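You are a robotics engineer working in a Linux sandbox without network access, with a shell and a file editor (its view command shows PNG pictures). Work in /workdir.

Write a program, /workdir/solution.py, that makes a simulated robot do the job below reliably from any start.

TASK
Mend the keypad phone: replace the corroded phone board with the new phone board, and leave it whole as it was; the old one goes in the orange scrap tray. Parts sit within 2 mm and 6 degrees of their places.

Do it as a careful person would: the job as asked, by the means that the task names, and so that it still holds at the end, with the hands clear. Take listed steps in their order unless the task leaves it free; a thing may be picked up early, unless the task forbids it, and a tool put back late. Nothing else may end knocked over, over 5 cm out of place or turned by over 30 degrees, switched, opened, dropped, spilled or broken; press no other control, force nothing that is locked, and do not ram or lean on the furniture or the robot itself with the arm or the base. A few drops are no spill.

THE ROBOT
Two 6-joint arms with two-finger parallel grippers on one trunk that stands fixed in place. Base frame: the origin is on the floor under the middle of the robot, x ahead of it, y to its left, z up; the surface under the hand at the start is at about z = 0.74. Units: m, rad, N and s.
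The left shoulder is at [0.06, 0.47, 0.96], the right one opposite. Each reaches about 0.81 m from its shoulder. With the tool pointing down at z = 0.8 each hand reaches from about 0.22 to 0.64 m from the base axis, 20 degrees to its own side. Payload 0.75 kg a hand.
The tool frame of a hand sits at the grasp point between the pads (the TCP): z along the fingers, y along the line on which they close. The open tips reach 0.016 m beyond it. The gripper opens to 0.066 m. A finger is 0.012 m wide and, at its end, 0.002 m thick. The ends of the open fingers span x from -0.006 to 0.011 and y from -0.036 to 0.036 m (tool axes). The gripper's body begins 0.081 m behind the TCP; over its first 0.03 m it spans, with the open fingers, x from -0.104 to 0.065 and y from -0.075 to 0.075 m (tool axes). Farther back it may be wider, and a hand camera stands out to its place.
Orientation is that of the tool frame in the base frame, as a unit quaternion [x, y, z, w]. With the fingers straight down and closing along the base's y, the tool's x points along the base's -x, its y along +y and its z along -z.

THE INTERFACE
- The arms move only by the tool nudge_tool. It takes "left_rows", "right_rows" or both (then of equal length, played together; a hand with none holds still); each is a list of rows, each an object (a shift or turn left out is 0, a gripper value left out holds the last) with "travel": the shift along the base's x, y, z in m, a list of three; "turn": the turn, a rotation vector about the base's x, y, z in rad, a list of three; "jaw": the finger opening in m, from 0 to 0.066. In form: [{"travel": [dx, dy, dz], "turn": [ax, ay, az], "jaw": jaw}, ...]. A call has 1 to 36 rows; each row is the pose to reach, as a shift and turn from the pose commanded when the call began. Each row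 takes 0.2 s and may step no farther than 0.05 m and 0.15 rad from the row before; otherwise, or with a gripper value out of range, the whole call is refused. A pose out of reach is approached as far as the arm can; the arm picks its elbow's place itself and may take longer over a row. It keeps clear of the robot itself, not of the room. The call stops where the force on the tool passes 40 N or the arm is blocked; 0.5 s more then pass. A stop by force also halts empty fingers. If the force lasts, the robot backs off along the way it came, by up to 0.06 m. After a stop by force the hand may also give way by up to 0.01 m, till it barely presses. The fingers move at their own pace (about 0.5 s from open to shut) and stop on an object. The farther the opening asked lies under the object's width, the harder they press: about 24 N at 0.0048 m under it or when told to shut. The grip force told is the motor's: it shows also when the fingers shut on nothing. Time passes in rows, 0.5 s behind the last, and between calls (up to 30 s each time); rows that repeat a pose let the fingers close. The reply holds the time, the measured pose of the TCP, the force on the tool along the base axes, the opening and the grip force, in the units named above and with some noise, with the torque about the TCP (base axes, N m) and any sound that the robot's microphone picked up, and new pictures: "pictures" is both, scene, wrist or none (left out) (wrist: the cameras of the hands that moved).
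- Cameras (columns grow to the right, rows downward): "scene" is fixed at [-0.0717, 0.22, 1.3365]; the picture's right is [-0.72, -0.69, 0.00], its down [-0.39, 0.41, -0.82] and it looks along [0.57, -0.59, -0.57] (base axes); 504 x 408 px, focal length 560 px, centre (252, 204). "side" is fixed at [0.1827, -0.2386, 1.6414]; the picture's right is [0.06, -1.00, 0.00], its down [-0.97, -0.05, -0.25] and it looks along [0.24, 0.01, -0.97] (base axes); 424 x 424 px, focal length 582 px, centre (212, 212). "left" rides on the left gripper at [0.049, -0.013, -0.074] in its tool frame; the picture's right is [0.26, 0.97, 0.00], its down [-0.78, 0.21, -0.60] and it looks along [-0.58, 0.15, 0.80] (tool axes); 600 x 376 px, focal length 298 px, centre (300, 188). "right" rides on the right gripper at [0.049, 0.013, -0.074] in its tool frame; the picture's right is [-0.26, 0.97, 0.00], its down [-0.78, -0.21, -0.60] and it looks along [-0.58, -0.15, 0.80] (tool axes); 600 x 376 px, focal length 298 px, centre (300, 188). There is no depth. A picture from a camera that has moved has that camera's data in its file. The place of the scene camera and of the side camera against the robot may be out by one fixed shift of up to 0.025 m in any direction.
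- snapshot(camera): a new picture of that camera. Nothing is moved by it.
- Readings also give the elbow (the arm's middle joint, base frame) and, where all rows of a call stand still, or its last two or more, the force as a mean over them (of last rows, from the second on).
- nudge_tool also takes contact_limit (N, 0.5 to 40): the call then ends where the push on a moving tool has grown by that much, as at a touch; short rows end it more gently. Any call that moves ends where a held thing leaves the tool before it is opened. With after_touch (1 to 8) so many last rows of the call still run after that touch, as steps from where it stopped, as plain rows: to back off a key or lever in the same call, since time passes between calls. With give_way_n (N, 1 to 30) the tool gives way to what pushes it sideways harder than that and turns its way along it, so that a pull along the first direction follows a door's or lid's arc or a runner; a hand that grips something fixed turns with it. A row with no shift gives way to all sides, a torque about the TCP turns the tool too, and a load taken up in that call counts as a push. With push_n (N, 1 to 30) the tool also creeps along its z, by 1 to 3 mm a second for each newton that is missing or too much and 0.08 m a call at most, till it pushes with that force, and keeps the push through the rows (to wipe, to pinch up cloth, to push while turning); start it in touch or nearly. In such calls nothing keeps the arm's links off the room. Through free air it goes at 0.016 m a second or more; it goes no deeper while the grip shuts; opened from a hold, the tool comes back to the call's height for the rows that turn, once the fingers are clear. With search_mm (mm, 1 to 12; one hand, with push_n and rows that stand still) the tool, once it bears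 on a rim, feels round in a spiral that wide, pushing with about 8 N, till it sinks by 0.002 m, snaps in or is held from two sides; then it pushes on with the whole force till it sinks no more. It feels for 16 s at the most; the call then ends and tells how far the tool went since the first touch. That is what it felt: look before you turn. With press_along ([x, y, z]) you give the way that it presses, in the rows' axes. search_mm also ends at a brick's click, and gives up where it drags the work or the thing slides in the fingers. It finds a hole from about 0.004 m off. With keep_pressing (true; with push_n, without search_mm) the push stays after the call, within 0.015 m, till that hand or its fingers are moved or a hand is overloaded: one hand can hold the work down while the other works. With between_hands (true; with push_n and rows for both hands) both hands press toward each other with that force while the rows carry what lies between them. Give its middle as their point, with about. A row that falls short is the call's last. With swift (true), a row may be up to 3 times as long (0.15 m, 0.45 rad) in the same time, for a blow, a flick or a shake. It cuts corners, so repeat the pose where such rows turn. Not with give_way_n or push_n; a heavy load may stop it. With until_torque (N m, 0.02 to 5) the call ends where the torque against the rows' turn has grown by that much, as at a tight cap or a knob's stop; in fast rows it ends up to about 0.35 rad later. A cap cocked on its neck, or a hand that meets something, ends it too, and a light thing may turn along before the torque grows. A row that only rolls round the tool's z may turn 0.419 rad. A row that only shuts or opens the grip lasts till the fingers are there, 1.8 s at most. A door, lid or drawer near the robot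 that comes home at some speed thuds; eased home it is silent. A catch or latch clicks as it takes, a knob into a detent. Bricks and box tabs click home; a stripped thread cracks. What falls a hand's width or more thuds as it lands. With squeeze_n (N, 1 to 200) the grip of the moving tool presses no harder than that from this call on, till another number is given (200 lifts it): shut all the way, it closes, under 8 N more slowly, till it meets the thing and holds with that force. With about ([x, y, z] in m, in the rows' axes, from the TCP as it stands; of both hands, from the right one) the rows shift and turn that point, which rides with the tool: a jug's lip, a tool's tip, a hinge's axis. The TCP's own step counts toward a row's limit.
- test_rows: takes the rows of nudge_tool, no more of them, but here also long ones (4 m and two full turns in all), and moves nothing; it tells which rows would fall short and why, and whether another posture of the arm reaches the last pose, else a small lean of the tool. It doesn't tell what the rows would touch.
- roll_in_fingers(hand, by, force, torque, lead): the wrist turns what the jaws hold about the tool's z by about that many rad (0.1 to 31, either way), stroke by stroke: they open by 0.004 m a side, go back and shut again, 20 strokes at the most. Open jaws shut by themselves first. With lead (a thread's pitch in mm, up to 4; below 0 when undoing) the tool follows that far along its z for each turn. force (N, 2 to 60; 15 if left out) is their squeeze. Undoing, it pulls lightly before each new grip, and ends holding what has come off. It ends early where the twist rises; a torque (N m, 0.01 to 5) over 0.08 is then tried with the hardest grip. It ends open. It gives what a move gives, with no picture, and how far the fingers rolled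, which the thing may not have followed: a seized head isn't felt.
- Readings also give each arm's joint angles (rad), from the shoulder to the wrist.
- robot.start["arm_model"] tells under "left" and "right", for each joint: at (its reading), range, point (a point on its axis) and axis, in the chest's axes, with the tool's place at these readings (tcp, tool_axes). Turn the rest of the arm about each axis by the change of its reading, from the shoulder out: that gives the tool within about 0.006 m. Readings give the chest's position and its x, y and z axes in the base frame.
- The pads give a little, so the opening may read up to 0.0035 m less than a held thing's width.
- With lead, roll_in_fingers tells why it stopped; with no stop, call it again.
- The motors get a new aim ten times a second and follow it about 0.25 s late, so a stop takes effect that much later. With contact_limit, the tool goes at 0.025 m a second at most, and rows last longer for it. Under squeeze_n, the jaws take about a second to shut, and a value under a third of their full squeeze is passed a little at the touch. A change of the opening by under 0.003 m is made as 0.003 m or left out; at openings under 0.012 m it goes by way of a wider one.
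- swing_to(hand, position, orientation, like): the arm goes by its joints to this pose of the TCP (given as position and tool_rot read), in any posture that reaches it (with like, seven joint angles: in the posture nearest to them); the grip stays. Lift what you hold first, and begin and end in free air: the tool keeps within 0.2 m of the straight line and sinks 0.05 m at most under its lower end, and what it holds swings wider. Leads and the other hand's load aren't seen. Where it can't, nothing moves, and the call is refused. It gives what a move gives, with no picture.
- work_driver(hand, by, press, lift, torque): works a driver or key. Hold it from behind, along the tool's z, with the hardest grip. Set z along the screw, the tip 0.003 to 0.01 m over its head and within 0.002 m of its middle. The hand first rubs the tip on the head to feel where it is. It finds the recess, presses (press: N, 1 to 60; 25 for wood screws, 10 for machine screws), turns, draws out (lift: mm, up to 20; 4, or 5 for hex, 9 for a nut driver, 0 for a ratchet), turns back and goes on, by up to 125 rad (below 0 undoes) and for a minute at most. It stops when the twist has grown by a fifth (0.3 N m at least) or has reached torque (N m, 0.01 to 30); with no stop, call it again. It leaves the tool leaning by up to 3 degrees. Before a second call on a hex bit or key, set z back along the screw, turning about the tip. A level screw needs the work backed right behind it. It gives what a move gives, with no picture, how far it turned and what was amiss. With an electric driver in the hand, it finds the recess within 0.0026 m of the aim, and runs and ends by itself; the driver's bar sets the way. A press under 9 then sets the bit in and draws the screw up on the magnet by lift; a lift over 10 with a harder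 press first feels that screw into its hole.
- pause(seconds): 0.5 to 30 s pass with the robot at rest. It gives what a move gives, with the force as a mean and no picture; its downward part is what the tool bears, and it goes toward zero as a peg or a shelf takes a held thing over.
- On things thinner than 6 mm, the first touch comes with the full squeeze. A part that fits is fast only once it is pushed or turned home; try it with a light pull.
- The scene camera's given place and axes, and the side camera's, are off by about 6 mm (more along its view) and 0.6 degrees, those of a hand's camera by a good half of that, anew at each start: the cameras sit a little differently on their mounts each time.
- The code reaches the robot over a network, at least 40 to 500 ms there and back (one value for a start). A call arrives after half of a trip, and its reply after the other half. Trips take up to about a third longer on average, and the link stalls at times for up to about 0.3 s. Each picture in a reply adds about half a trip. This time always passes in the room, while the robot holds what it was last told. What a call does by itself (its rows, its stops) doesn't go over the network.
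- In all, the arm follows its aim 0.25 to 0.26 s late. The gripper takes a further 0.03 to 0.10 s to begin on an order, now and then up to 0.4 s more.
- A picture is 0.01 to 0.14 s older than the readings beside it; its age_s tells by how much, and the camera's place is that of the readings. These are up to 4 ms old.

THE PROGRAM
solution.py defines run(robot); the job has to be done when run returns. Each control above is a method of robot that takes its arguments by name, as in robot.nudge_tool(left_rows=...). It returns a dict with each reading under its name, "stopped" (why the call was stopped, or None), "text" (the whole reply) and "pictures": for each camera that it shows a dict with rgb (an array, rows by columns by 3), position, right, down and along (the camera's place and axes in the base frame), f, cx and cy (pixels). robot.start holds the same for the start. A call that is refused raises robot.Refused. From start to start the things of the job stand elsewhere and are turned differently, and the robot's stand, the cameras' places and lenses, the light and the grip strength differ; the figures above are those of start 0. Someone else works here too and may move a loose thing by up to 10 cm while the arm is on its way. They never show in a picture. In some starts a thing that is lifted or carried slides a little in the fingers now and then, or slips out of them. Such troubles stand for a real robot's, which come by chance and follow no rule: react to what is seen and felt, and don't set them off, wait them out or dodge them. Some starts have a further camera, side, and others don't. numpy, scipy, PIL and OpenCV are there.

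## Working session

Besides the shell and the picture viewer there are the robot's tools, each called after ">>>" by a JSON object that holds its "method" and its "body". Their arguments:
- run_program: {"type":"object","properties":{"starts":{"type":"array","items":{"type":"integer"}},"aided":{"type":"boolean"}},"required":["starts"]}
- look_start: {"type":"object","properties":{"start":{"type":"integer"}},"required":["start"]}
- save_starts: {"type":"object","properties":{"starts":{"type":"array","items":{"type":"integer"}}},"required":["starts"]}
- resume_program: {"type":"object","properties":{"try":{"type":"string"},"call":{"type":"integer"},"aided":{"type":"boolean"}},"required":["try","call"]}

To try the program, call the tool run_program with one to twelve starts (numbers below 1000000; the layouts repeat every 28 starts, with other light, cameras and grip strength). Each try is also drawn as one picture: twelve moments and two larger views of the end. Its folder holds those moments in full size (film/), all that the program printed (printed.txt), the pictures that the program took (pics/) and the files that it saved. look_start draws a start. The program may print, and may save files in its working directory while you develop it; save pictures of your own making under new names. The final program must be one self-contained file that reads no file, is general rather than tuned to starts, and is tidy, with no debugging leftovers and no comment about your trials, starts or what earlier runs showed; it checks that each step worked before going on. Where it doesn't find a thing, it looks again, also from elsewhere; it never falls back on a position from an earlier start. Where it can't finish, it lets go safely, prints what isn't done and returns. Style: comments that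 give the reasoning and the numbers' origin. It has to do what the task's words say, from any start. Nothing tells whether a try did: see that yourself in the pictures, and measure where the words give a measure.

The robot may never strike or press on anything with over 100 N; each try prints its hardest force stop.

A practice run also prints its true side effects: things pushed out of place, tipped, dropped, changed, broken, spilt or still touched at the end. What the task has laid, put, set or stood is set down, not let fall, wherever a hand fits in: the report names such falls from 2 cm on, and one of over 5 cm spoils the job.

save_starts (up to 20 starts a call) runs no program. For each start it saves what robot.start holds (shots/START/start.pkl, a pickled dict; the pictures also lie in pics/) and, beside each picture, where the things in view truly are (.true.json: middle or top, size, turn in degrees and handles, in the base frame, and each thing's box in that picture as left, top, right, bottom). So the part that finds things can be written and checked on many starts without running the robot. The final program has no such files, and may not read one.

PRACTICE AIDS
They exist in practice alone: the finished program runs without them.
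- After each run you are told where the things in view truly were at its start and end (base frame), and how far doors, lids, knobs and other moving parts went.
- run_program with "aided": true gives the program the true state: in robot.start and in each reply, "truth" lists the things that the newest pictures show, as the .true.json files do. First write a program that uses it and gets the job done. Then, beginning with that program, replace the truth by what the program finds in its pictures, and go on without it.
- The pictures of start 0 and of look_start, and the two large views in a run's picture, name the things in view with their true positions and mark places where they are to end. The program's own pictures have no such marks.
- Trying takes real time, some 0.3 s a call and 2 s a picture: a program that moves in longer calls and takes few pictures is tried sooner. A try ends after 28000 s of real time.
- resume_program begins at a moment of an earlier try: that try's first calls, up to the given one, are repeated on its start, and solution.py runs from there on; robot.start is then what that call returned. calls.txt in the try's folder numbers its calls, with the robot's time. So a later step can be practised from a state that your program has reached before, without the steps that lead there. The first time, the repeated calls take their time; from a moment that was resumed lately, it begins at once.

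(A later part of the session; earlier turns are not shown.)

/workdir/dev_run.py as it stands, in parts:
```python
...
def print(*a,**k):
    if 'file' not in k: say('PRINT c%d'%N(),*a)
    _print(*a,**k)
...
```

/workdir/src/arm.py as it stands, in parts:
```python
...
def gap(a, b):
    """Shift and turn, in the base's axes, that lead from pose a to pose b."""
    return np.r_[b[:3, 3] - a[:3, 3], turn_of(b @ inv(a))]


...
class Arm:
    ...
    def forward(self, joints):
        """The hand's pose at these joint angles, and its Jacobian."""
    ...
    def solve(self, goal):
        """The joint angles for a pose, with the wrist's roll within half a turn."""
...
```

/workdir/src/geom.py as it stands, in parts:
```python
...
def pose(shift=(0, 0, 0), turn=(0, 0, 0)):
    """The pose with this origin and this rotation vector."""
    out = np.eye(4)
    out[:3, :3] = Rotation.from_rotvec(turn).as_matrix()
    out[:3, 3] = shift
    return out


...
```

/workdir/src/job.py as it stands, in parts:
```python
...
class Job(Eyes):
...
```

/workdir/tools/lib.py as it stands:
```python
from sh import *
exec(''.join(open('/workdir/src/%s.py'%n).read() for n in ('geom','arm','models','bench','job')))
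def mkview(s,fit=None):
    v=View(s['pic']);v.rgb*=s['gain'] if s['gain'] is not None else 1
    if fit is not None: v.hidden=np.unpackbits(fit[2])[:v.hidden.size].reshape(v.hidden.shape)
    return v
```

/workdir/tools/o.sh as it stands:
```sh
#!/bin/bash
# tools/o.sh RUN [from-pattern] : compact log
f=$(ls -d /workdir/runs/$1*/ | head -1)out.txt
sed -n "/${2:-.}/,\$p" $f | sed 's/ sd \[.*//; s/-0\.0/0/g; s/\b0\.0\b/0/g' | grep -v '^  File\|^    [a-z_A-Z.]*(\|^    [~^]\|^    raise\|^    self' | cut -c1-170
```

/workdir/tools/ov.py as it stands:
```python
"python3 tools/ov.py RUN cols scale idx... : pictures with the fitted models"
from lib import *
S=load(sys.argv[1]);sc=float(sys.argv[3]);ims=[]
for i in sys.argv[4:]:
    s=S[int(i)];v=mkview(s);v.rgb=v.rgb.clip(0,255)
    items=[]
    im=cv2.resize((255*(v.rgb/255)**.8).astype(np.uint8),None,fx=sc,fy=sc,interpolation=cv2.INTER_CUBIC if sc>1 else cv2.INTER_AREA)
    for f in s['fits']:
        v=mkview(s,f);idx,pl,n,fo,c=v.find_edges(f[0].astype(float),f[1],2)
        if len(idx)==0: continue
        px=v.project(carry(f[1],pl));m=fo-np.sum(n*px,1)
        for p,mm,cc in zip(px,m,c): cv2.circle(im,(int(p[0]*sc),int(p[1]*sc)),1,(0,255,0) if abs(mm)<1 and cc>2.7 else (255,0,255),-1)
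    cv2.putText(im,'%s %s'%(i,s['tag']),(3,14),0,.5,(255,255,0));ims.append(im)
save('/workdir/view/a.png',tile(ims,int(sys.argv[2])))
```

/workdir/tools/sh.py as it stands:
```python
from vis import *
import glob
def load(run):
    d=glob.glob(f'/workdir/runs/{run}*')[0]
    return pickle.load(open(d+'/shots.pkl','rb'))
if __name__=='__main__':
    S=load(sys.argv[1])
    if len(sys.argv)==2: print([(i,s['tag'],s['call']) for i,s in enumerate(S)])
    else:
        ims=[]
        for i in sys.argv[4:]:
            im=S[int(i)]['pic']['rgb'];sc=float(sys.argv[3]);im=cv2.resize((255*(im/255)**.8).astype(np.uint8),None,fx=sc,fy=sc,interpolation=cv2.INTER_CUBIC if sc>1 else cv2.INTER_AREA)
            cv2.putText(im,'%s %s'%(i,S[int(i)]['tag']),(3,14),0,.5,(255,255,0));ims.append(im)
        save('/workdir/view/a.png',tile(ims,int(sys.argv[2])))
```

>>> {"method": "run_program", "body": {"starts": [1,2,3,4]}}

```text
start 1: the program ran to its end; ended at 987 s after 728 calls; force stops 0; side effects: kp board is still touched; kp board does not stay where it was left; picture: runs/021_start1/film.png
truly, at the start (base frame, m): new phone board middle [0.511, -0.149, 0.755], turned -85.0 degrees; small phone screen middle [0.517, -0.245, 0.782], turned -90.0 degrees; black keypad middle [0.468, -0.245, 0.783], turned -90.0 degrees; red front cover middle [0.495, -0.245, 0.78], turned -90.0 degrees; scrap top [0.495, -0.05, 0.744], turned -90.0 degrees; grey parts rest middle [0.48, -0.35, 0.746], turned -90.0 degrees; woofer middle [0.365, 0.105, 0.756], turned -90.0 degrees; phone holder middle [0.495, -0.245, 0.762], turned -90.0 degrees; green parts rest middle [0.48, -0.425, 0.746], turned -90.0 degrees; woofer middle [0.455, 0.105, 0.756], turned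 -90.0 degrees; blue board rest middle [0.51, -0.149, 0.746], turned -85.0 degrees; orange scrap tray middle [0.495, -0.05, 0.751], turned -90.0 degrees; grey front panel middle [0.455, 0.197, 0.748], turned -90.0 degrees; phone leaflet middle [0.674, -0.244, 0.887], turned -91.0 degrees; tweeter middle [0.54, 0.105, 0.752], turned -90.0 degrees; brown speaker cabinet middle [0.455, 0.3, 0.771], turned -90.0 degrees
truly, at the end (base frame, m): new phone board middle [0.502, -0.243, 0.789], turned -90.0 degrees; small phone screen middle [0.509, -0.351, 0.754], turned -90.0 degrees; earpiece middle [0.38, -0.273, 0.742], turned -89.0 degrees; black keypad middle [0.429, -0.35, 0.756], turned -90.0 degrees; red front cover middle [0.475, -0.424, 0.758], turned -90.0 degrees; corroded phone board middle [0.496, -0.053, 0.747], turned -90.0 degrees; scrap top [0.495, -0.051, 0.744], turned -90.0 degrees; phone holder middle [0.495, -0.245, 0.762], turned -90.0 degrees; blue board rest middle [0.51, -0.149, 0.746], turned -85.0 degrees; grey parts rest middle [0.48, -0.35, 0.746], turned -90.0 degrees; phone leaflet middle [0.674, -0.244, 0.887], turned -91.0 degrees; green parts rest middle [0.48, -0.425, 0.746], turned -90.0 degrees; orange scrap tray middle [0.495, -0.051, 0.751], turned -90.0 degrees; woofer middle [0.365, 0.105, 0.756], turned -90.0 degrees; brown speaker cabinet middle [0.455, 0.3, 0.771], turned -90.0 degrees; grey front panel middle [0.455, 0.197, 0.748], turned -90.0 degrees
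the hand does not reach its goal
the hand does not reach its goal
the seat of the new board is not seen
the new board does not go into its seat
the seat of the new board is not seen
the new board does not go into its seat
the seat of the new board is not seen
the seat of the new board is not seen
FAILED Mishap('the seat of the new board is not seen')
calls 728 pics 120

start 2: the program ran to its end; ended at 394 s after 360 calls; force stops 1, the hardest at 40 N; side effects: kp scrap was pushed out of place; kp board old is still touched; kp scrap is still touched; picture: runs/021_start2/film.png
truly, at the start (base frame, m): new phone board middle [0.442, -0.144, 0.755], turned -87.0 degrees; small phone screen middle [0.467, -0.245, 0.782], turned -90.0 degrees; black keypad middle [0.418, -0.245, 0.783], turned -90.0 degrees; red front cover middle [0.445, -0.245, 0.78], turned -90.0 degrees; scrap top [0.457, -0.056, 0.744], turned -81.0 degrees; woofer middle [0.315, 0.105, 0.756], turned -90.0 degrees; woofer middle [0.405, 0.105, 0.756], turned -90.0 degrees; orange scrap tray middle [0.457, -0.056, 0.751], turned -81.0 degrees; tweeter middle [0.49, 0.105, 0.752], turned -90.0 degrees; grey parts rest middle [0.43, -0.35, 0.746], turned -90.0 degrees; phone holder middle [0.445, -0.245, 0.762], turned -90.0 degrees; grey front panel middle [0.405, 0.197, 0.748], turned -90.0 degrees; green parts rest middle [0.43, -0.425, 0.746], turned -90.0 degrees; blue board rest middle [0.441, -0.144, 0.746], turned -87.0 degrees; phone leaflet middle [0.619, -0.243, 0.887], turned -89.0 degrees; brown speaker cabinet middle [0.405, 0.3, 0.771], turned -90.0 degrees
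truly, at the end (base frame, m): new phone board middle [0.405, -0.118, 0.751], turned -107.0 degrees; small phone screen middle [0.458, -0.351, 0.754], turned -91.0 degrees; black keypad middle [0.377, -0.349, 0.756], turned -90.0 degrees; red front cover middle [0.41, -0.426, 0.758], turned -90.0 degrees; corroded phone board middle [0.47, -0.113, 0.757], turned -102.0 degrees; scrap top [0.454, -0.124, 0.758], turned -102.0 degrees; orange scrap tray middle [0.455, -0.122, 0.764], turned -102.0 degrees; blue board rest middle [0.44, -0.146, 0.746], turned -87.0 degrees; phone holder middle [0.445, -0.245, 0.762], turned -90.0 degrees; phone leaflet middle [0.623, -0.244, 0.887], turned -90.0 degrees; tweeter middle [0.49, 0.105, 0.752], turned -90.0 degrees; woofer middle [0.405, 0.105, 0.756], turned -90.0 degrees; grey parts rest middle [0.43, -0.35, 0.746], turned -90.0 degrees; woofer middle [0.315, 0.105, 0.756], turned -90.0 degrees; brown speaker cabinet middle [0.405, 0.3, 0.771], turned -90.0 degrees; grey front panel middle [0.405, 0.197, 0.748], turned -90.0 degrees
the old board is not where it was set down
the hand does not reach its goal
the old board is not seen under the fingers
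the old board is not seen under the fingers
a move was stopped: stopped in row 2 (right hand): the force on the tool passed its limit at 40 N (the readings are from after the stop); the commanded pose is now the measured one
the old board is not seen under the fingers
FAILED Mishap('the old board is not seen under the fingers')
calls 360 pics 54

start 3: the program ran to its end; ended at 492 s after 339 calls; force stops 2, the hardest at 54 N; side effects: none; picture: runs/021_start3/film.png
truly, at the start (base frame, m): new phone board middle [0.466, -0.139, 0.755], turned -79.0 degrees; small phone screen middle [0.517, -0.245, 0.782], turned -90.0 degrees; black keypad middle [0.468, -0.245, 0.783], turned -90.0 degrees; red front cover middle [0.495, -0.245, 0.78], turned -90.0 degrees; scrap top [0.495, -0.05, 0.744], turned -90.0 degrees; woofer middle [0.365, 0.105, 0.756], turned -90.0 degrees; woofer middle [0.455, 0.105, 0.756], turned -90.0 degrees; green parts rest middle [0.48, -0.425, 0.746], turned -90.0 degrees; orange scrap tray middle [0.495, -0.05, 0.751], turned -90.0 degrees; grey parts rest middle [0.48, -0.35, 0.746], turned -90.0 degrees; blue board rest middle [0.465, -0.139, 0.746], turned -79.0 degrees; tweeter middle [0.54, 0.105, 0.752], turned -90.0 degrees; grey front panel middle [0.455, 0.197, 0.748], turned -90.0 degrees; phone holder middle [0.495, -0.245, 0.762], turned -90.0 degrees; brown speaker cabinet middle [0.455, 0.3, 0.771], turned -90.0 degrees; phone leaflet middle [0.679, -0.238, 0.887], turned -92.0 degrees
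truly, at the end (base frame, m): new phone board middle [0.466, -0.139, 0.755], turned -79.0 degrees; small phone screen middle [0.516, -0.348, 0.754], turned -90.0 degrees; earpiece middle [0.383, -0.298, 0.742], turned -91.0 degrees; black keypad middle [0.428, -0.353, 0.756], turned -90.0 degrees; red front cover middle [0.47, -0.426, 0.758], turned -90.0 degrees; corroded phone board middle [0.486, -0.183, 0.755], turned 93.0 degrees; scrap top [0.495, -0.05, 0.744], turned -90.0 degrees; phone leaflet middle [0.687, -0.239, 0.887], turned -90.0 degrees; phone holder middle [0.495, -0.245, 0.762], turned -90.0 degrees; grey parts rest middle [0.48, -0.35, 0.746], turned -90.0 degrees; blue board rest middle [0.465, -0.139, 0.746], turned -79.0 degrees; green parts rest middle [0.48, -0.425, 0.746], turned -90.0 degrees; orange scrap tray middle [0.495, -0.05, 0.751], turned -90.0 degrees; woofer middle [0.365, 0.105, 0.756], turned -90.0 degrees; brown speaker cabinet middle [0.455, 0.3, 0.771], turned -90.0 degrees; grey front panel middle [0.455, 0.197, 0.748], turned -90.0 degrees
the scrap tray is not seen from near by
the scrap tray is not seen from near by
a move was stopped: stopped in row 7 (right hand): the force on the tool passed its limit at 54 N (the readings are from after the stop); the commanded pose is now the measured one
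a move was stopped: stopped in row 7 (right hand): the force on the tool passed its limit at 40 N (the readings are from after the stop); the commanded pose is now the measured one
the old board is not seen from near by
the hand does not reach its goal
FAILED Mishap('the hand does not reach its goal')
calls 339 pics 83

start 4: the program ran to its end; ended at 911 s after 914 calls; force stops 0; side effects: none; picture: runs/021_start4/film.png
truly, at the start (base frame, m): new phone board middle [0.418, -0.128, 0.755], turned -92.0 degrees; small phone screen middle [0.467, -0.245, 0.782], turned -90.0 degrees; black keypad middle [0.418, -0.245, 0.783], turned -90.0 degrees; red front cover middle [0.445, -0.245, 0.78], turned -90.0 degrees; scrap top [0.445, -0.05, 0.744], turned -90.0 degrees; woofer middle [0.315, 0.105, 0.756], turned -90.0 degrees; woofer middle [0.405, 0.105, 0.756], turned -90.0 degrees; orange scrap tray middle [0.445, -0.05, 0.751], turned -90.0 degrees; grey parts rest middle [0.43, -0.35, 0.746], turned -90.0 degrees; green parts rest middle [0.43, -0.425, 0.746], turned -90.0 degrees; blue board rest middle [0.417, -0.128, 0.746], turned -92.0 degrees; phone holder middle [0.445, -0.245, 0.762], turned -90.0 degrees; tweeter middle [0.49, 0.105, 0.752], turned -90.0 degrees; grey front panel middle [0.405, 0.197, 0.748], turned -90.0 degrees; phone leaflet middle [0.611, -0.217, 0.887], turned -90.0 degrees; brown speaker cabinet middle [0.405, 0.3, 0.771], turned -90.0 degrees
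truly, at the end (base frame, m): new phone board middle [0.446, -0.245, 0.779], turned -91.0 degrees; small phone screen middle [0.467, -0.245, 0.782], turned -92.0 degrees; black keypad middle [0.418, -0.244, 0.783], turned -91.0 degrees; red front cover middle [0.445, -0.245, 0.78], turned -91.0 degrees; corroded phone board middle [0.441, -0.059, 0.747], turned -91.0 degrees; scrap top [0.443, -0.056, 0.744], turned -91.0 degrees; phone holder middle [0.445, -0.245, 0.762], turned -90.0 degrees; phone leaflet middle [0.611, -0.217, 0.887], turned -90.0 degrees; grey parts rest middle [0.43, -0.35, 0.746], turned -90.0 degrees; blue board rest middle [0.417, -0.128, 0.746], turned -92.0 degrees; green parts rest middle [0.43, -0.425, 0.746], turned -90.0 degrees; orange scrap tray middle [0.443, -0.056, 0.751], turned -91.0 degrees; woofer middle [0.315, 0.105, 0.756], turned -90.0 degrees; brown speaker cabinet middle [0.405, 0.3, 0.771], turned -90.0 degrees; grey front panel middle [0.405, 0.197, 0.748], turned -90.0 degrees; woofer middle [0.405, 0.105, 0.756], turned -90.0 degrees
the new board does not go into its seat
the keypad does not lie in its seat
the keypad does not lie in its seat
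the keypad does not lie in its seat
calls 914 pics 188
```

```bash
cd /workdir && ls runs/021_start2 runs/021_start2/film; tools/o.sh 021_start2 "STEP 4" | cut -c1-150 | head -60
```

```text
runs/021_start2:
calls.txt
cp0.pkl
cp1.pkl
cp2.pkl
cp3.pkl
cp4.pkl
film
film.png
log.pkl
out.txt
pics
printed.txt
shots.pkl
solution.py

runs/021_start2/film:
00_0s.png
01_24s.png
02_47s.png
03_69s.png
04_92s.png
05_114s.png
06_135s.png
07_168s.png
08_211s.png
09_264s.png
10_327s.png
11_394s.png
STEP 4 old board
    move c170 travel<visit<locate [0 0 44.1|0 0 0] err [0.4 0.6 0.6|-0.2 -0.2 -0.1] b -1.6 w 46.2
    move c171 travel<visit<locate [-17.9 107.8 -0.6|1.8 0.3 1.3] err [-0.7 1.7 1.0|0.1 0 0.5] b -0.4 w 46.2
  #26 c172 measure<spot<visit phone 319 1.00  d [-0.4 -3.0 -0.3|0.6 -0.2 -0.2] hand [-4.9 5.3 71.1|-0.4 0.2 0.7]
  #26 c172 measure<locate<pick old board 130 1.00  d [0.1 -0.1 0.3|0 0.1 0] hand [-0.6 5.4 34.6|-0.5 0.1 0.6]
    move c173 pick [-0.2 -5.4 -23.9|0.4 -0.2 -0.6] err [-0.2 -2.4 -1.8|0.1 0 -0.1] b 0.9 w 52.2
  #27 c174 measure<sight<pick phone 331 0.98  d [1.1 -0.7 0.4|-0.2 -0.1 -0.1] hand [-5.4 -2.1 45.0|0.3 0.2 0.1]
  #27 c174 measure<sight<pick old board 137 0.96  d [-0.2 0.1 -0.4|0 0 0.1] hand [-0.8 -2.0 8.9|0.3 0.1 0]
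    settle 3 calls [-1.1 -1.8 0.2|0.3 0 0] -> [0.1 -0.3 0.1|-0.3 0.1 0] b -0.6
    move c178 pick [-0.1 0.3 -7.3|0.3 -0.1 0] err [-1.3 -0.1 -1.1|-0.1 0.2 0.4] b 1.4 w 52.2
    settle 10 calls [-1.3 -0.1 0.4|-0.1 0.2 0.4] -> [0.2 -0.1 -0.3|0.1 -0.2 0] b -0.2
  #28 c190 measure<sight<pick phone 322 0.97  d [-0.1 0.3 -0.1|0 0.1 0] hand [-4.4 -0.5 35.9|0.1 -0.1 0]
  #28 c190 measure<sight<pick old board 138 0.97  d [0 0 0|0 0 0] hand [0.2 -0.4 -0.3|0 -0.2 -0.1]
    jaws c191 [-0.3 0 0|-0.1 0.1 0] w 42.2 g 12.8 b 0.8
    move c192 pick [0 0 4.0|0 0 0] err [0 0 -1.8|0 0 0] b -0.8 w 42.2
    move c193 pick [0 0 5.8|0 0 0] err [-2.5 -1.2 -2.1|-0.3 0.5 0] b -1.2 w 42.2
  #29 c194 check_hold<look<pick old board 121 0.97  d [-0.1 -0.5 0.1|0 -0.1 0] hand [-0.1 0 -0.4|0 -0.1 -0.1]
    move c195 travel<visit<park [0 0 11.9|0 0 0] err [-1.9 -0.9 -0.9|-0.1 0.2 0] b -1.9 w 42.2
    move c196 travel<visit<park [55.9 127.3 0.9|0.6 -0.7 9.9] err [-1.4 0.3 1.1|-0.2 0.2 0.1] b -0.7 w 42.2
  #30 c197 check_hold<look<visit old board 100 0.80  d [0 0.2 -0.1|0.1 0 -0.2] hand [0 -0.2 -0.3|-0.2 -0.1 0.1]
  #30 c197 measure<spot<visit scrap tray 91 1.00  d [2.6 14.3 0.6|-0.2 0.5 -0.2] hand [21.1 -69.2 55.6|-0.1 -0.3 0.1]
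    move c198 travel<park [-28.4 67.9 -1.1|0.1 -0.2 0] err [-2.7 0.9 -0.2|0 0.1 -0.1] b -1.2 w 42.2
    move c199 set_down<park [4.5 0.9 -41.5|0 -0.1 0.1] err [4.3 0.1 3.9|0.7 -0.5 -0.1] b -0.1 w 42.2
    settle 5 calls [4.9 0.7 7.9|0.7 -0.5 -0.1] -> [-0.1 -0.2 -0.5|0.1 0.4 -0.1] b -2.0
    sink c205 1.5 [-0.4 -0.2 -1.4|0 -0.1 0] b 0.7 [1.11 1.22 0.27]
    sink c206 1.6 [-0.2 -0.1 -0.5|0 0.1 0] b -0.3 [-1.92 -1.86  0.75]
    sink c207 2.6 [0.2 0.2 -1.3|0 0 0] b 0 [-1.21 -1.49  0.89]
    sink c208 2.8 [0.2 0.2 -0.5|0.1 -0.1 0] b 6.5 [0.66 0.4  6.5 ]
    jaws c210 [0.4 0.9 0.3|0.2 -0.1 -0.1] w 50.2 g 0 b 2.9
    move c211 let_go<set_down<park [0 0 12.7|0 0 0] err [0.3 0.9 0|0.1 -0.1 0] b -1.9 w 50.2
  #31 c212 measure<park old board 64 0.42 BAD d [-4.4 2.9 0.4|0.1 -0.6 0.5] hand [5.8 -0.8 12.3|0.1 0 -0.5]
PRINT c212 the old board is not where it was set down
    jaws c214 [0 -0.1 0.1|0 0 0] w 50.2 g 0 b 0
    move c215 travel<recover [0 0 52.9|0 0 0] err [0.6 0.8 0.1|0.2 -0.1 0] b -2.0 w 50.2
    move c216 travel<recover [-0.6 -0.8 -0.1|-0.2 0.1 0] err [-1.7 -0.9 -3.2|-0.2 0.2 0] b -0.6 w 50.2
    move c217 travel<visit<locate [0 0 3.2|0 0 0] err [1.1 1.4 3.4|0.2 -0.2 0.1] b -0.9 w 50.2
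    move c218 travel<visit<locate [-0.9 -2.7 -3.4|-0.6 0.3 -0.1] err [-0.5 1.2 0.8|0.3 0.1 0.1] b -0.2 w 50.2
  #32 c219 measure<spot<visit old board 46 0.31 BAD d [-11.5 -2.4 -2.9|-0.1 -0.5 0.7] hand [11.3 3.7 69.2|0.2 0.3 -0.6]
    move c220 travel<seek<visit [0 0 59.2|0 0 0] err [0.2 0 -1.1|-0.2 0.1 0] b -1.8 w 50.2
    move c221 travel<seek<visit [-0.2 0 1.1|0.2 -0.1 0] err [-0.4 -0.3 -2.9|-0.1 0 -0.1] b 0.4 w 50.2
  #33 c222 measure<spot<seek old board 62 0.53 BAD d [-45.9 -93.6 -0.3|-1.1 0.7 -6.2] hand [33.2 96.3 129.4|1.3 -0.5 6.2]
  #33 c222 measure<spot<seek old board 61 0.59 BAD d [-40.7 -87.7 0|0 0.7 -6.2] hand [28.7 92.3 115.2|0.2 -0.6 6.2]
  #33 c222 measure<spot<seek old board 72 0.37 BAD d [-102.7 -5.1 -1.1|0.3 -0.6 0.4] hand [102.8 5.7 87.8|-0.1 0.7 -0.4]
    move c223 travel<seek<visit [42.8 -68.3 2.9|0.1 0 0.1] err [-1.0 -1.0 -0.9|0 0.1 -0.3] b -0.1 w 50.2
  #34 c224 measure<spot<seek old board 85 0.44 BAD d [-109.5 -78.3 -0.3|0.7 -0.8 0.1] hand [150.0 9.9 126.9|-0.4 1.0 -0.3]
  #34 c224 measure<spot<seek old board 87 0.45 BAD d [-96.5 -77.5 -1.2|1.1 -0.3 0] hand [135.7 10.1 117.2|-0.8 0.5 -0.2]
  #34 c224 measure<spot<seek old board 75 0.39 BAD d [-65.5 -75.0 1.1|0 -2.8 0.3] hand [108.4 4.8 83.6|0.3 3.0 -0.5]
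PRINT c224 the hand does not reach its goal
    jaws c226 [0 0.1 0.3|0 0 0] w 50.2 g 0.1 b -1.9
    move c227 travel<recover [0 0 -41.9|0 0 0] err [0 1.2 1.0|-0.1 0.1 0.2] b -0.1 w 50.2
    move c228 travel<recover [0 -1.2 -21.0|0.1 -0.1 -0.2] err [-1.3 1.7 1.3|0.1 -0.1 0.1] b 0.4 w 50.4
    move c229 travel<visit<locate [-39.6 65.7 -1.3|-0.5 0 -0.1] err [-0.8 1.0 -0.1|0.2 0 0.5] b -1.7 w 50.6
  #35 c230 measure<spot<visit old board 59 0.33 BAD d [-15.6 0 -2.3|-0.2 0.8 0.6] hand [14.4 0.8 33.2|0.4 -0.8 -0.1]
    move c231 travel<seek<visit [0 0 60.1|0 0 0] err [0.8 -0.9 1.6|-0.2 -0.2 -0.3] b -2.1 w 50.6
    move c232 travel<seek<visit [-0.8 0.9 -1.6|0.2 0.2 0.3] err [-2.4 0.4 -5.7|0.1 0.6 0.2] b 0.6 w 50.6
  #36 c233 measure<spot<seek old board 64 0.60 BAD d [-45.8 -94.5 -0.4|-2.2 -0.3 -5.6] hand [34.1 94.9 127.9|2.5 0.9 6.3]
  #36 c233 measure<spot<seek old board 61 0.60 BAD d [-40.8 -88.6 -0.4|-0.3 0.5 -6.1] hand [26.9 93.0 113.2|0.6 0.1 6.8]
  #36 c233 measure<spot<seek old board 52 0.55 BAD d [-29.8 -75.7 -1.7|0.3 -1.0 -5.2] hand [21.1 79.8 85.9|0 1.6 5.9]
    move c234 travel<seek<visit [0 0 5.7|0 0 0] err [0.6 0.6 2.1|0.2 -0.1 0.1] b -0.3 w 50.6
    move c235 travel<seek<visit [44.5 -69.4 -2.1|-0.3 -0.5 -0.3] err [1.4 -2.6 0.3|-0.1 0.1 -0.5] b 0.1 w 50.6
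```

```bash
cd /workdir && python3 tools/ov.py 021_start2 3 1 1 30 31 32 33 34; tools/o.sh 021_start2 | head -20 | cut -c1-150
```

```text
    move c2 survey<prepare [42.8 33.5 -66.3|0.3 -0.6 0.2] err [1.0 -0.2 -0.6|-0.2 0.3 -0.3] b -0.3 w 65.9
  mount 93 [0.5 0.4 3.7|-0.2 -0.1 0.3]
  #0 c3 measure<survey<prepare phone 402 0.96  d [-9.4 44.7 -0.6|-0.1 -0.1 -7.7] hand [-72.6 -55.5 190.0|-0.2 0.4 7.4]
  #0 c3 measure<survey<prepare new board 195 0.97  d [-3.9 147.2 -0.7|-0.2 -0.4 -4.8] hand [-71.2 -154.6 178.5|0 0.8 4.5]
  #0 c3 measure<survey<prepare grey rest 239 0.97  d [-36.7 -57.0 -1.5|0.4 1.7 -7.9] hand [-65.4 50.1 189.3|-0.6 -1.3 7.6]
  #0 c3 measure<survey<prepare green rest 165 0.84  d [-49.5 -132.3 -3.7|-1.2 -1.2 -7.1] hand [-51.2 122.5 197.2|1.0 1.6 6.7]
  #0 c3 measure<survey<prepare scrap tray 121 0.63 BAD d [-0.4 59.5 -4.4|0.3 1.8 -7.4] hand [-86.3 -70.0 192.0|-0.5 -1.4 7.0]
    move c4 survey<prepare [-1.0 180.2 0.6|0.2 -0.4 0.3] err [-1.0 1.0 1.0|0.2 -0.1 0.3] b -0.5 w 65.9
  mount 90 [0.5 0.4 3.7|-0.2 -0.1 0.2]
  #1 c5 measure<survey<prepare scrap tray 198 1.00  d [3.5 51.0 0|0.2 1.0 2.1] hand [-99.7 -45.8 190.0|0 -1.1 -1.8]
CHECKPOINT 0 call 6
STEP 0 front cover
    move c7 travel<visit<locate [81.7 -136.0 -101.7|-0.2 0 -8.1] err [0.3 -2.0 -0.5|-0.2 0.3 0] b 0.9 w 65.9
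    move c8 travel<visit<locate [-0.3 2.0 -19.5|0.2 -0.3 0] err [0.1 1.2 -0.1|0.3 -0.2 0] b 0.7 w 65.9
  #2 c9 measure<spot<visit phone 288 0.90  d [-6.3 9.0 0.4|0.4 0 0.1] hand [6.2 -7.2 69.5|-0.1 -0.1 0]
  #2 c9 measure<locate<pick front cover 151 1.00  d [-0.2 0 0.1|0 0.1 0] hand [6.3 -7.3 29.9|-0.1 -0.2 0]
    move c10 pick [-5.3 8.0 -16.8|0.1 0.2 0] err [-1.4 1.3 -1.6|0 -0.2 0] b 0.7 w 61.0
  #3 c11 measure<sight<pick phone 354 0.88  d [-1.1 -1.1 0.4|0.1 -0.1 0] hand [-0.5 2.3 50.8|-0.1 0 -0.1]
  #3 c11 measure<sight<pick front cover 185 1.00  d [0 0 0|0.1 0 -0.1] hand [-0.4 2.3 11.2|-0.1 0 0]
    settle 2 calls [-0.1 2.3 0.1|-0.1 0 0] -> [0.9 0.4 0.2|-0.3 0 0] b 0
```

View /workdir/view/a.png

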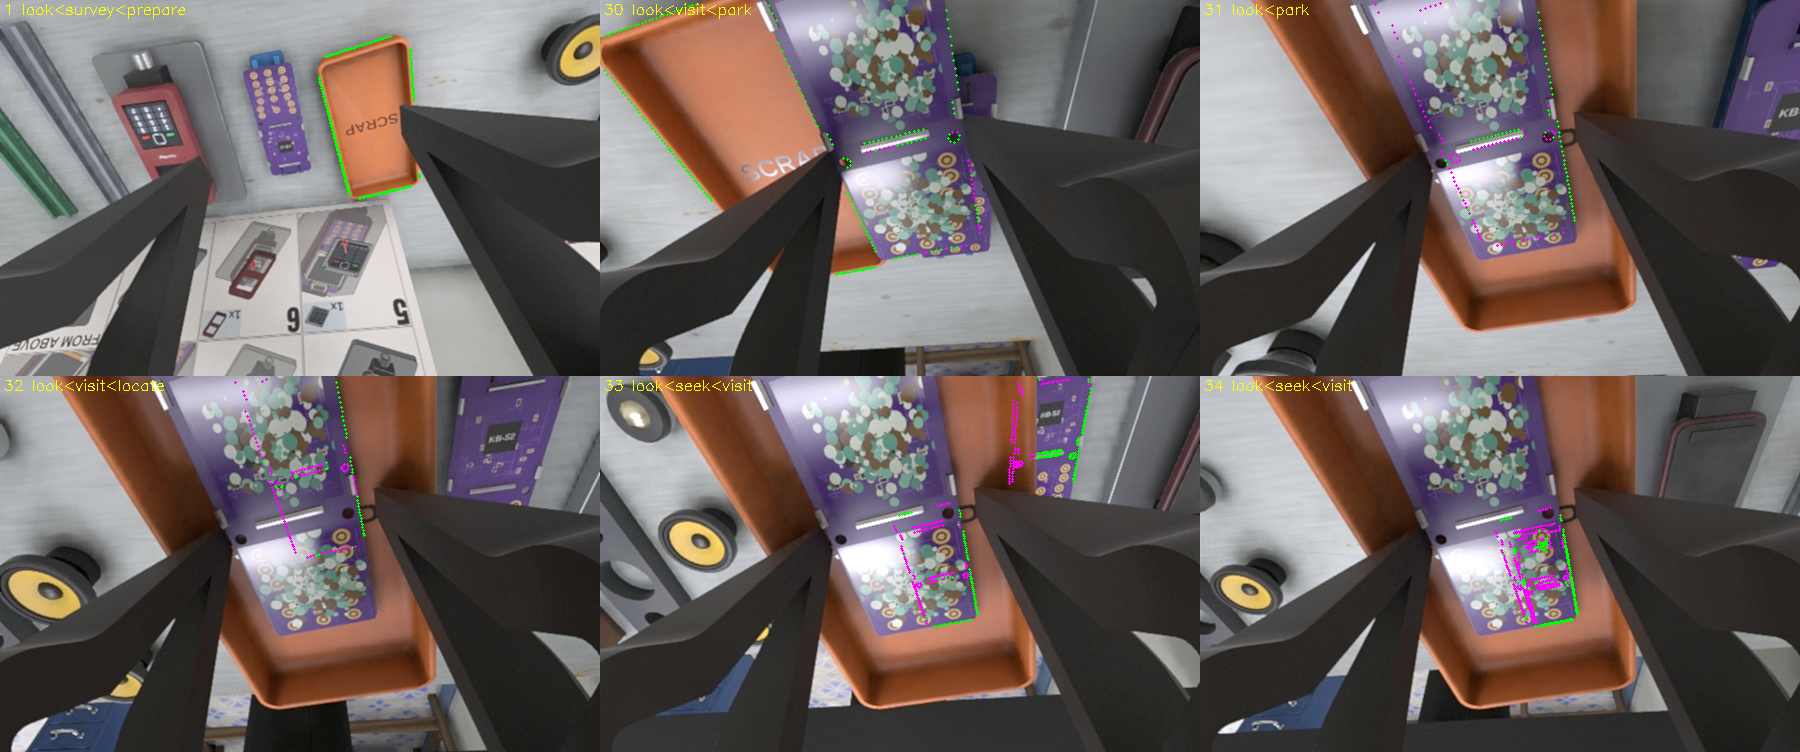

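```bash
cd /workdir && tools/o.sh 021_start3 "STEP 4" | grep -v "move c.*travel\|sink\|settle" | cut -c1-150 | sed -n '8,24p'; tools/o.sh 021_start3 | sed -n '2,4p'| cut -c1-150; echo; tools/o.sh 021_start1 | sed -n '2,4p'| cut -c1-150; tools/o.sh 021_start1 | grep -B6 -A2 "does not reach" | cut -c1-150 | head -24;  tools/o.sh 021_start1 "STEP 5" | grep  "OFF\|SEATED\|PRINT\|phone" | cut -c1-150 | head -40
```

```text
  #28 c170 measure<sight<pick phone 279 0.87  d [0.2 0.7 0|0.1 0 0.1] hand [-5.8 0.3 36.4|0 -0.4 -0.1]
  #28 c170 measure<sight<pick old board 131 0.95  d [0 0 0|0 0 0] hand [-1.3 0.4 0.2|0 -0.6 -0.2]
  #29 c184 measure<sight<pick phone 273 0.85  d [0.1 0 0|0 -0.1 -0.1] hand [-4.5 -0.7 36.1|0.4 -0.7 0.2]
  #29 c184 measure<sight<pick old board 128 0.93  d [0 0 0|0 0 0] hand [0 -0.6 0|0.4 -0.8 0]
    jaws c185 [-0.4 0.4 0.3|0.1 0 0] w 42.2 g 12.9 b 0.3
    move c186 pick [0 0 4.0|0 0 0] err [0.1 -0.1 -1.2|-0.1 0.1 0] b -1.9 w 42.2
    move c187 pick [-0.1 0.1 5.2|0.1 -0.1 0] err [-1.7 -1.1 -1.1|-0.4 0.6 0] b -1.1 w 42.2
  #30 c188 check_hold<look<pick old board 117 0.97  d [-0.1 -0.1 0.3|0.1 -0.1 0] hand [-0.2 0 0|0.4 -0.7 0]
  #31 c191 check_hold<look<visit old board 117 0.97  d [-0.2 0 -0.2|0 0.1 -0.1] hand [0 -0.1 0.2|0.4 -0.8 0.1]
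  #31 c191 measure<spot<visit scrap tray 10 0.18 BAD d [8.2 -13.6 0|-0.2 0 6.5] hand [11.8 -43.8 62.5|0.5 -0.7 -6.7]
  #32 c193 check_hold<look<seek old board 111 0.93  d [-0.1 0 -0.1|0.2 0 0] hand [0 -0.1 0.3|0.3 -0.9 0.1]
  #32 c193 measure<spot<seek scrap tray 37 0.39 BAD d [-59.6 -8.2 -5.1|-0.5 3.7 0] hand [81.9 -47.3 72.9|1.1 -4.9 -0.3]
  #33 c195 check_hold<look<seek old board 109 0.90  d [-0.1 0 -0.1|-0.2 -2.5 0.2] hand [0.1 0 0.3|0.5 1.6 -0.1]
  #33 c195 measure<spot<seek scrap tray 68 0.43 BAD d [-48.9 -113.5 -0.8|-4.0 0.2 -0.1] hand [99.7 -15.7 62.6|4.6 -0.6 0]
  #34 c197 check_hold<look<seek old board 45 0.37 BAD d [-0.9 0 0.1|0.1 -0.3 -1.1] hand [1.0 0 0.2|0.4 1.9 1.0]
  #34 c197 check_hold<look<seek old board 110 0.90  d [-0.4 -0.1 -0.2|0 -9.3 -0.2] hand [0.6 0 0.4|0.5 10.9 0.1]
  #34 c197 measure<spot<seek scrap tray 55 0.71  d [-56.6 -39.6 0.2|0.3 0 -0.2] hand [119.8 57.6 63.6|-0.2 -1.1 0.3]
  mount 95 [-2.8 1.4 -0.5|-0.1 0.1 0.1]
  #0 c3 measure<survey<prepare phone 325 0.98  d [37.6 59.7 0.7|-1.1 -1.7 3.9] hand [-127.0 -52.7 190.6|1.1 2.0 -3.8]
  #0 c3 measure<survey<prepare new board 209 0.96  d [-8.0 166.6 -1.6|-0.4 -0.7 14.6] hand [-120.0 -140.0 180.0|1.7 2.6 -14.5]

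  mount 97 [-0.2 0.5 5.3|-0.1 0 0.1]
  #0 c3 measure<survey<prepare phone 377 0.98  d [32.3 50.5 -0.9|1.3 1.0 -4.5] hand [-121.1 -55.9 188.2|-1.5 -0.7 4.6]
  #0 c3 measure<survey<prepare new board 77 0.25 BAD d [34.9 44.6 -1.5|0.7 1.2 -4.0] hand [-124.7 -51.4 175.4|-2.2 -1.8 4.1]
    move c167 pick [-0.4 0 3.9|0.1 0.1 0] err [-1.1 -0.1 0.5|0 0.2 0] b -1.4 w 42.2
  #30 c168 check_hold<look<pick old board 110 0.89  d [0.6 0.3 0.1|0.1 0.1 -0.1] hand [-0.5 0 0.3|-0.4 -0.1 0.1]
    move c169 travel<visit<park [0 0 9.8|0 0 0] err [0.7 -0.2 -0.2|-0.2 0.1 0] b -1.9 w 42.2
    move c170 travel<visit<park [29.1 131.2 0.2|0.2 -0.3 1.2] err [0.1 0.9 2.6|0 -0.2 0] b -1.5 w 42.2
  #31 c171 check_hold<look<visit old board 104 0.84  d [0 0.1 0.3|0.4 -0.3 -0.1] hand [-0.6 -0.1 0.1|-0.8 0.2 0.2]
  #31 c171 measure<spot<visit scrap tray 91 1.00  d [1.3 10.1 5.4|-0.2 0.8 0.2] hand [22.7 -64.4 58.7|-0.2 -1.0 0]
PRINT c171 the hand does not reach its goal
    move c173 travel<visit<park [2.6 9.5 0.6|-0.5 0.5 0.3] err [-1.1 -0.6 -2.3|0 0 -0.2] b -1.4 w 42.2
  #32 c174 check_hold<look<visit old board 95 0.77  d [-0.1 0 -0.1|0.2 0.1 0] hand [-0.5 -0.1 0.2|-1.1 0.1 0.2]
  #32 c174 check_hold<look<visit old board 96 0.77  d [-0.1 0.1 -0.2|0.5 0.3 0.1] hand [-0.5 -0.2 0.3|-1.3 -0.1 0.1]
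  #32 c174 measure<spot<visit scrap tray 94 1.00  d [-0.7 -0.7 -0.1|0 -0.1 0.1] hand [24.0 -55.1 53.6|-0.7 -0.5 -0.1]
PRINT c174 the hand does not reach its goal
    move c176 travel<recover [-31.7 -141.7 1.8|-0.7 0.1 -1.3] err [1.3 -1.6 -0.8|0.3 -0.1 0.1] b -0.5 w 42.2
    move c177 set_down<recover [1.4 3.0 -8.5|-0.3 0.1 -0.1] err [-0.2 0.2 0.9|-0.2 -0.2 -0.2] b -0.6 w 42.2
  #44 c249 measure<spot<visit phone 95 0.88  d [5.0 2.6 0.4|-3.2 0.1 0.2] hand [20.3 -60.2 50.4|3.2 0.2 -0.1]
  #45 c253 measure<see_seat<line_up phone 42 0.49 BAD d [-1.1 -1.5 -1.0|0.1 0.1 1.7] hand [-2.7 0.5 45.1|-0.7 0.4 -1.8]
PRINT c253 the seat of the new board is not seen
  #46 c257 measure<spot<visit phone 105 0.88  d [-0.5 1.7 -1.3|2.8 0.2 0.4] hand [27.5 -54.8 55.7|-3.1 -0.1 -0.5]
  #47 c260 measure<see_seat<line_up phone 58 0.69  d [-0.1 -2.2 -2.3|-0.2 0.1 -0.2] hand [-4.3 1.3 48.6|0.1 0 0.7]
  OFF c260 new board [0.8 1.3 13.0|0.2 -0.2 0.5] b 1.3
  #48 c274 measure<see_seat<line_up phone 63 0.72  d [-0.1 0 -0.1|0 0.1 0] hand [-3.8 -0.1 42.5|0.7 0.5 0.1]
  OFF c274 new board [1.3 -0.1 6.9|0.7 0.4 -0.1] b 3.2
  #49 c288 measure<see_seat<line_up phone 62 0.71  d [-0.2 -0.1 -0.1|0 0 0] hand [-3.4 0 42.5|0.1 0.2 0]
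  OFF c288 new board [1.6 0 7.0|0.4 0.6 -0.1] b 2.1
  #50 c302 measure<see_seat<line_up phone 74 0.80  d [-5.6 0 0.2|-0.1 0.1 0] hand [1.3 0 42.2|0.2 0.4 0.2]
  OFF c302 new board [6.3 0 6.7|0.6 1.0 0.1] b 0.6
  #51 c317 measure<see_seat<line_up phone 68 0.77  d [-0.5 -0.5 -0.2|0 0 0] hand [-3.2 -0.1 42.2|-0.1 -0.6 -0.2]
  OFF c317 new board [1.8 0 6.9|0.5 0.2 -0.4] b 3.1
  #52 c332 measure<see_seat<fit_in phone 69 0.78  d [-0.2 0.2 -0.1|0 0 -0.1] hand [-3.9 0 41.0|0.3 0 0.3]
  OFF c332 new board [1.0 0.1 6.6|0.9 -2.2 0.1] b 8.6
  SEATED False held 9.20 new board [1.0 0.1 6.6|0.9 -2.2 0.1]
  #53 c333 measure<see_seat<line_up phone 69 0.78  d [0 0 0|0 0 0] hand [-3.9 0 41.0|0.2 0 0.3]
  OFF c333 new board [1.1 0.1 6.9|0.7 -2.7 0.2] b 8.6
  #54 c335 measure<see_seat<line_up phone 67 0.77  d [0 0.2 0.1|0 -0.1 0] hand [-4.2 0.1 40.8|-0.2 2.5 0.2]
  OFF c335 new board [0.8 0.1 6.9|0.6 -0.9 0] b 5.0
  #55 c337 measure<see_seat<fit_in phone 67 0.76  d [0.1 -0.2 0.2|0 0 0] hand [-4.5 0.1 40.1|-0.2 2.6 0.1]
  OFF c337 new board [0.7 0.1 6.6|0.7 -3.6 -0.1] b 9.1
  SEATED False held 10.61 new board [0.7 0.1 6.6|0.7 -3.6 -0.1]
  #56 c338 measure<see_seat<line_up phone 67 0.76  d [0 0 0.1|0 0 0] hand [-4.5 0.1 40.1|-0.2 2.6 0.1]
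  OFF c338 new board [0.8 0.1 6.8|0.6 -4.0 -0.1] b 9.1
  #57 c350 measure<see_seat<line_up phone 62 0.77  d [2.0 -0.5 1.9|0.1 0 0.1] hand [-6.4 1.2 38.3|-1.3 6.1 0.2]
  OFF c350 new board [-0.9 1.3 5.2|-0.2 -1.3 0.1] b 4.9
  #58 c364 measure<see_seat<line_up phone 80 0.96  d [0.3 0.1 0|0.3 -0.1 -0.1] hand [-4.1 1.6 39.3|-2.0 6.6 0.4]
  OFF c364 new board [1.4 1.7 6.3|-0.4 -0.9 0.4] b -1.9
  #59 c379 measure<see_seat<line_up phone 79 0.95  d [0.1 0.1 0.2|0.3 -0.1 0] hand [-4.5 0.2 39.4|-1.8 7.5 0]
  OFF c379 new board [0.9 0.3 6.5|-0.2 -0.1 0] b -0.9
  #60 c383 measure<see_seat<fit_in phone 79 0.94  d [0.1 0 -0.1|0.1 0 -0.1] hand [-5.0 -0.2 37.4|-2.0 7.8 0.4]
  OFF c383 new board [0.5 0 4.5|-0.4 0.2 0.4] b 5.4
  SEATED False held 4.83 new board [0.5 0 4.5|-0.4 0.2 0.4]
  #61 c384 measure<see_seat<line_up phone 80 0.94  d [0 0 0|0 0 0] hand [-5.0 -0.1 37.5|-2.1 7.8 0.4]
  OFF c384 new board [0.6 0 4.5|-0.4 0.2 0.4] b 5.4
  #62 c391 measure<see_seat<line_up phone 79 0.96  d [-0.1 0.1 -0.2|0.1 0 0.1] hand [-5.5 0.3 40.3|-1.8 7.6 -0.2]
  OFF c391 new board [0 0.4 7.2|-0.2 0 -0.3] b -1.3
  #63 c397 measure<see_seat<fit_in phone 74 0.93  d [0 0 0.3|0 0 0] hand [-2.5 1.7 38.1|-1.5 6.8 -0.4]
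```

```bash
cd /workdir && cat > tools/e31.py <<'E'
from lib import *
class R: start=pickle.load(open('/workdir/shots/1/start.pkl','rb'))
J=Job(R);a=J.arm
print(a.limits.T);print(a.points,a.zero)
for z in (0.745,0.795,0.87):
  for r in (0.5,0.56,0.58,0.59,0.6,0.61,0.62):
    g=pose((0.06+r*.72,-0.47+r*.694,z),(0,0,math.pi))
    q=a.solve(g);print(z,r,q,np.linalg.norm(gap(a.forward(q)[0],g)[:3]).round(4))
E
cd tools; python3 e31.py; cd ..; tools/o.sh 021_start3 | grep "survey" | cut -c1-150; tools/o.sh 021_start1 | grep -A22 "^PRINT c174" | cut -c1-150 | grep -v "sink\|settle"
```

```text
[[-3.05 -1.82  0.03 -3.05 -1.83 -3.05]
 [ 3.05  1.22  3.11  3.05  2.2   3.05]]
[[ 0.06 -0.47  0.91]
 [ 0.06 -0.47  0.96]
 [ 0.06 -0.47  1.27]
 [ 0.23 -0.38  1.21]
 [ 0.31 -0.33  1.19]
 [ 0.31 -0.33  1.08]] [ 0.51 -0.2   2.04  0.    1.32  0.51]
0.745 0.5 [ 0.77  0.77  1.41 -0.    0.96 -2.37] 0.0001
0.745 0.56 [ 0.77  0.98  1.   -0.    1.17 -2.37] 0.0001
0.745 0.58 [ 0.77  1.07  0.81 -0.    1.26 -2.37] 0.0001
0.745 0.59 [ 0.77  1.13  0.69 -0.    1.32 -2.37] 0.0001
0.745 0.6 [ 0.77  1.21  0.53 -0.    1.4  -2.37] 0.0001
0.745 0.61 [ 0.77  1.44  0.07 -0.    1.64 -2.37] 0.0028
0.745 0.62 [ 0.77  1.8  -0.71 -0.    2.06 -2.37] 0.0748
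0.795 0.5 [ 0.77  0.68  1.4  -0.    1.07 -2.37] 0.0001
0.795 0.56 [ 0.77  0.9   0.98 -0.    1.26 -2.37] 0.0001
0.795 0.58 [ 0.77  0.99  0.79 -0.    1.36 -2.37] 0.0001
0.795 0.59 [ 0.77  1.06  0.66 -0.    1.42 -2.37] 0.0001
0.795 0.6 [ 0.77  1.15  0.48 -0.    1.51 -2.37] 0.0001
0.795 0.61 [ 0.77  1.16  0.47 -0.    1.52 -2.37] 0.0091
0.795 0.62 [ 0.77  1.15  0.48 -0.    1.51 -2.37] 0.0199
0.87 0.5 [ 0.77  0.57  1.32 -0.    1.25 -2.37] 0.0001
0.87 0.56 [ 0.77  0.82  0.87 -0.    1.45 -2.37] 0.0001
0.87 0.58 [ 0.77  0.94  0.64 -0.    1.56 -2.37] 0.0001
0.87 0.59 [ 0.77  1.04  0.46 -0.    1.65 -2.37] 0.0001
0.87 0.6 [ 0.77  1.2   0.14 -0.    1.81 -2.37] 0.0049
0.87 0.61 [ 0.77  1.36 -0.19 -0.    1.97 -2.37] 0.0258
0.87 0.62 [ 0.77  1.15  0.25 -0.    1.74 -2.37] 0.0244
    move c2 survey<prepare [-6.0 134.7 -34.7|0.2 -0.8 -0.2] err [-1.1 1.9 -1.3|0 0.3 0.1] b -0.5 w 65.9
  #0 c3 measure<survey<prepare phone 325 0.98  d [37.6 59.7 0.7|-1.1 -1.7 3.9] hand [-127.0 -52.7 190.6|1.1 2.0 -3.8]
  #0 c3 measure<survey<prepare new board 209 0.96  d [-8.0 166.6 -1.6|-0.4 -0.7 14.6] hand [-120.0 -140.0 180.0|1.7 2.6 -14.5]
  #0 c3 measure<survey<prepare grey rest 265 0.98  d [22.0 -42.4 2.0|0 0.5 3.7] hand [-111.8 51.5 187.6|1.1 1.5 -3.6]
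  #0 c3 measure<survey<prepare green rest 194 0.83  d [28.5 -118.7 -1.1|-1.5 -0.5 4.1] hand [-109.2 123.8 195.8|2.6 2.5 -4.0]
  #0 c3 measure<survey<prepare scrap tray 108 0.73  d [61.5 79.4 -4.2|0.1 -0.8 3.8] hand [-154.5 -67.1 197.2|1.1 2.9 -3.7]
    move c4 survey<prepare [1.1 178.1 1.3|-1.0 -2.0 -0.1] err [1.2 0.1 1.2|-0.1 -0.2 0.2] b -0.6 w 65.9
PRINT c174 the hand does not reach its goal
    move c176 travel<recover [-31.7 -141.7 1.8|-0.7 0.1 -1.3] err [1.3 -1.6 -0.8|0.3 -0.1 0.1] b -0.5 w 42.2
    move c177 set_down<recover [1.4 3.0 -8.5|-0.3 0.1 -0.1] err [-0.2 0.2 0.9|-0.2 -0.2 -0.2] b -0.6 w 42.2
    jaws c185 [0 1.0 0.2|0.2 0.1 -0.1] w 51.3 g 0.1 b -0.8
    move c186 let_go<set_down<recover [0 0 12.7|0 0 0] err [1.4 1.5 -0.7|0.1 0.1 -0.1] b -1.5 w 51.3
    move c187 travel<visit<locate [0 0 21.1|0 0 0] err [0.3 0.6 0.6|-0.1 0.1 0.1] b -1.8 w 51.3
    move c188 travel<visit<locate [-1.4 -3.1 -0.6|1.9 -1.0 0] err [-0.6 1.6 0.7|0.1 -0.5 0] b 0.1 w 51.3
  #33 c189 measure<spot<visit old board 134 0.97  d [0.5 0.4 0.2|0.6 -0.3 0.1] hand [-1.4 1.0 34.7|0.3 -0.7 -0.2]
    move c190 pick [1.1 -1.2 -24.0|-0.3 0.8 0.2] err [0.6 0.5 -0.2|0.2 -0.1 -0.1] b -0.5 w 51.3
  #34 c191 measure<sight<pick old board 137 0.96  d [0.1 -0.1 0|0 -0.2 0] hand [0.4 0.6 10.5|0.2 0.1 0]
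    move c193 pick [-0.2 -0.1 -6.9|0 -0.3 0] err [0.2 0.1 0.3|0.1 0.1 0] b 1.2 w 51.3
  #35 c197 measure<sight<pick old board 119 0.84  d [0.4 -0.1 -0.2|0 0.1 -0.1] hand [-1.0 -0.5 0.6|-0.1 0.2 0]
  #36 c205 measure<sight<pick old board 123 0.86  d [0.3 0.1 0.3|0 0 -0.1] hand [0.3 -0.2 0.1|0.3 -0.4 0.2]
    jaws c206 [-0.1 -0.3 0|-0.1 -0.1 0] w 42.2 g 13.4 b 1.5
```

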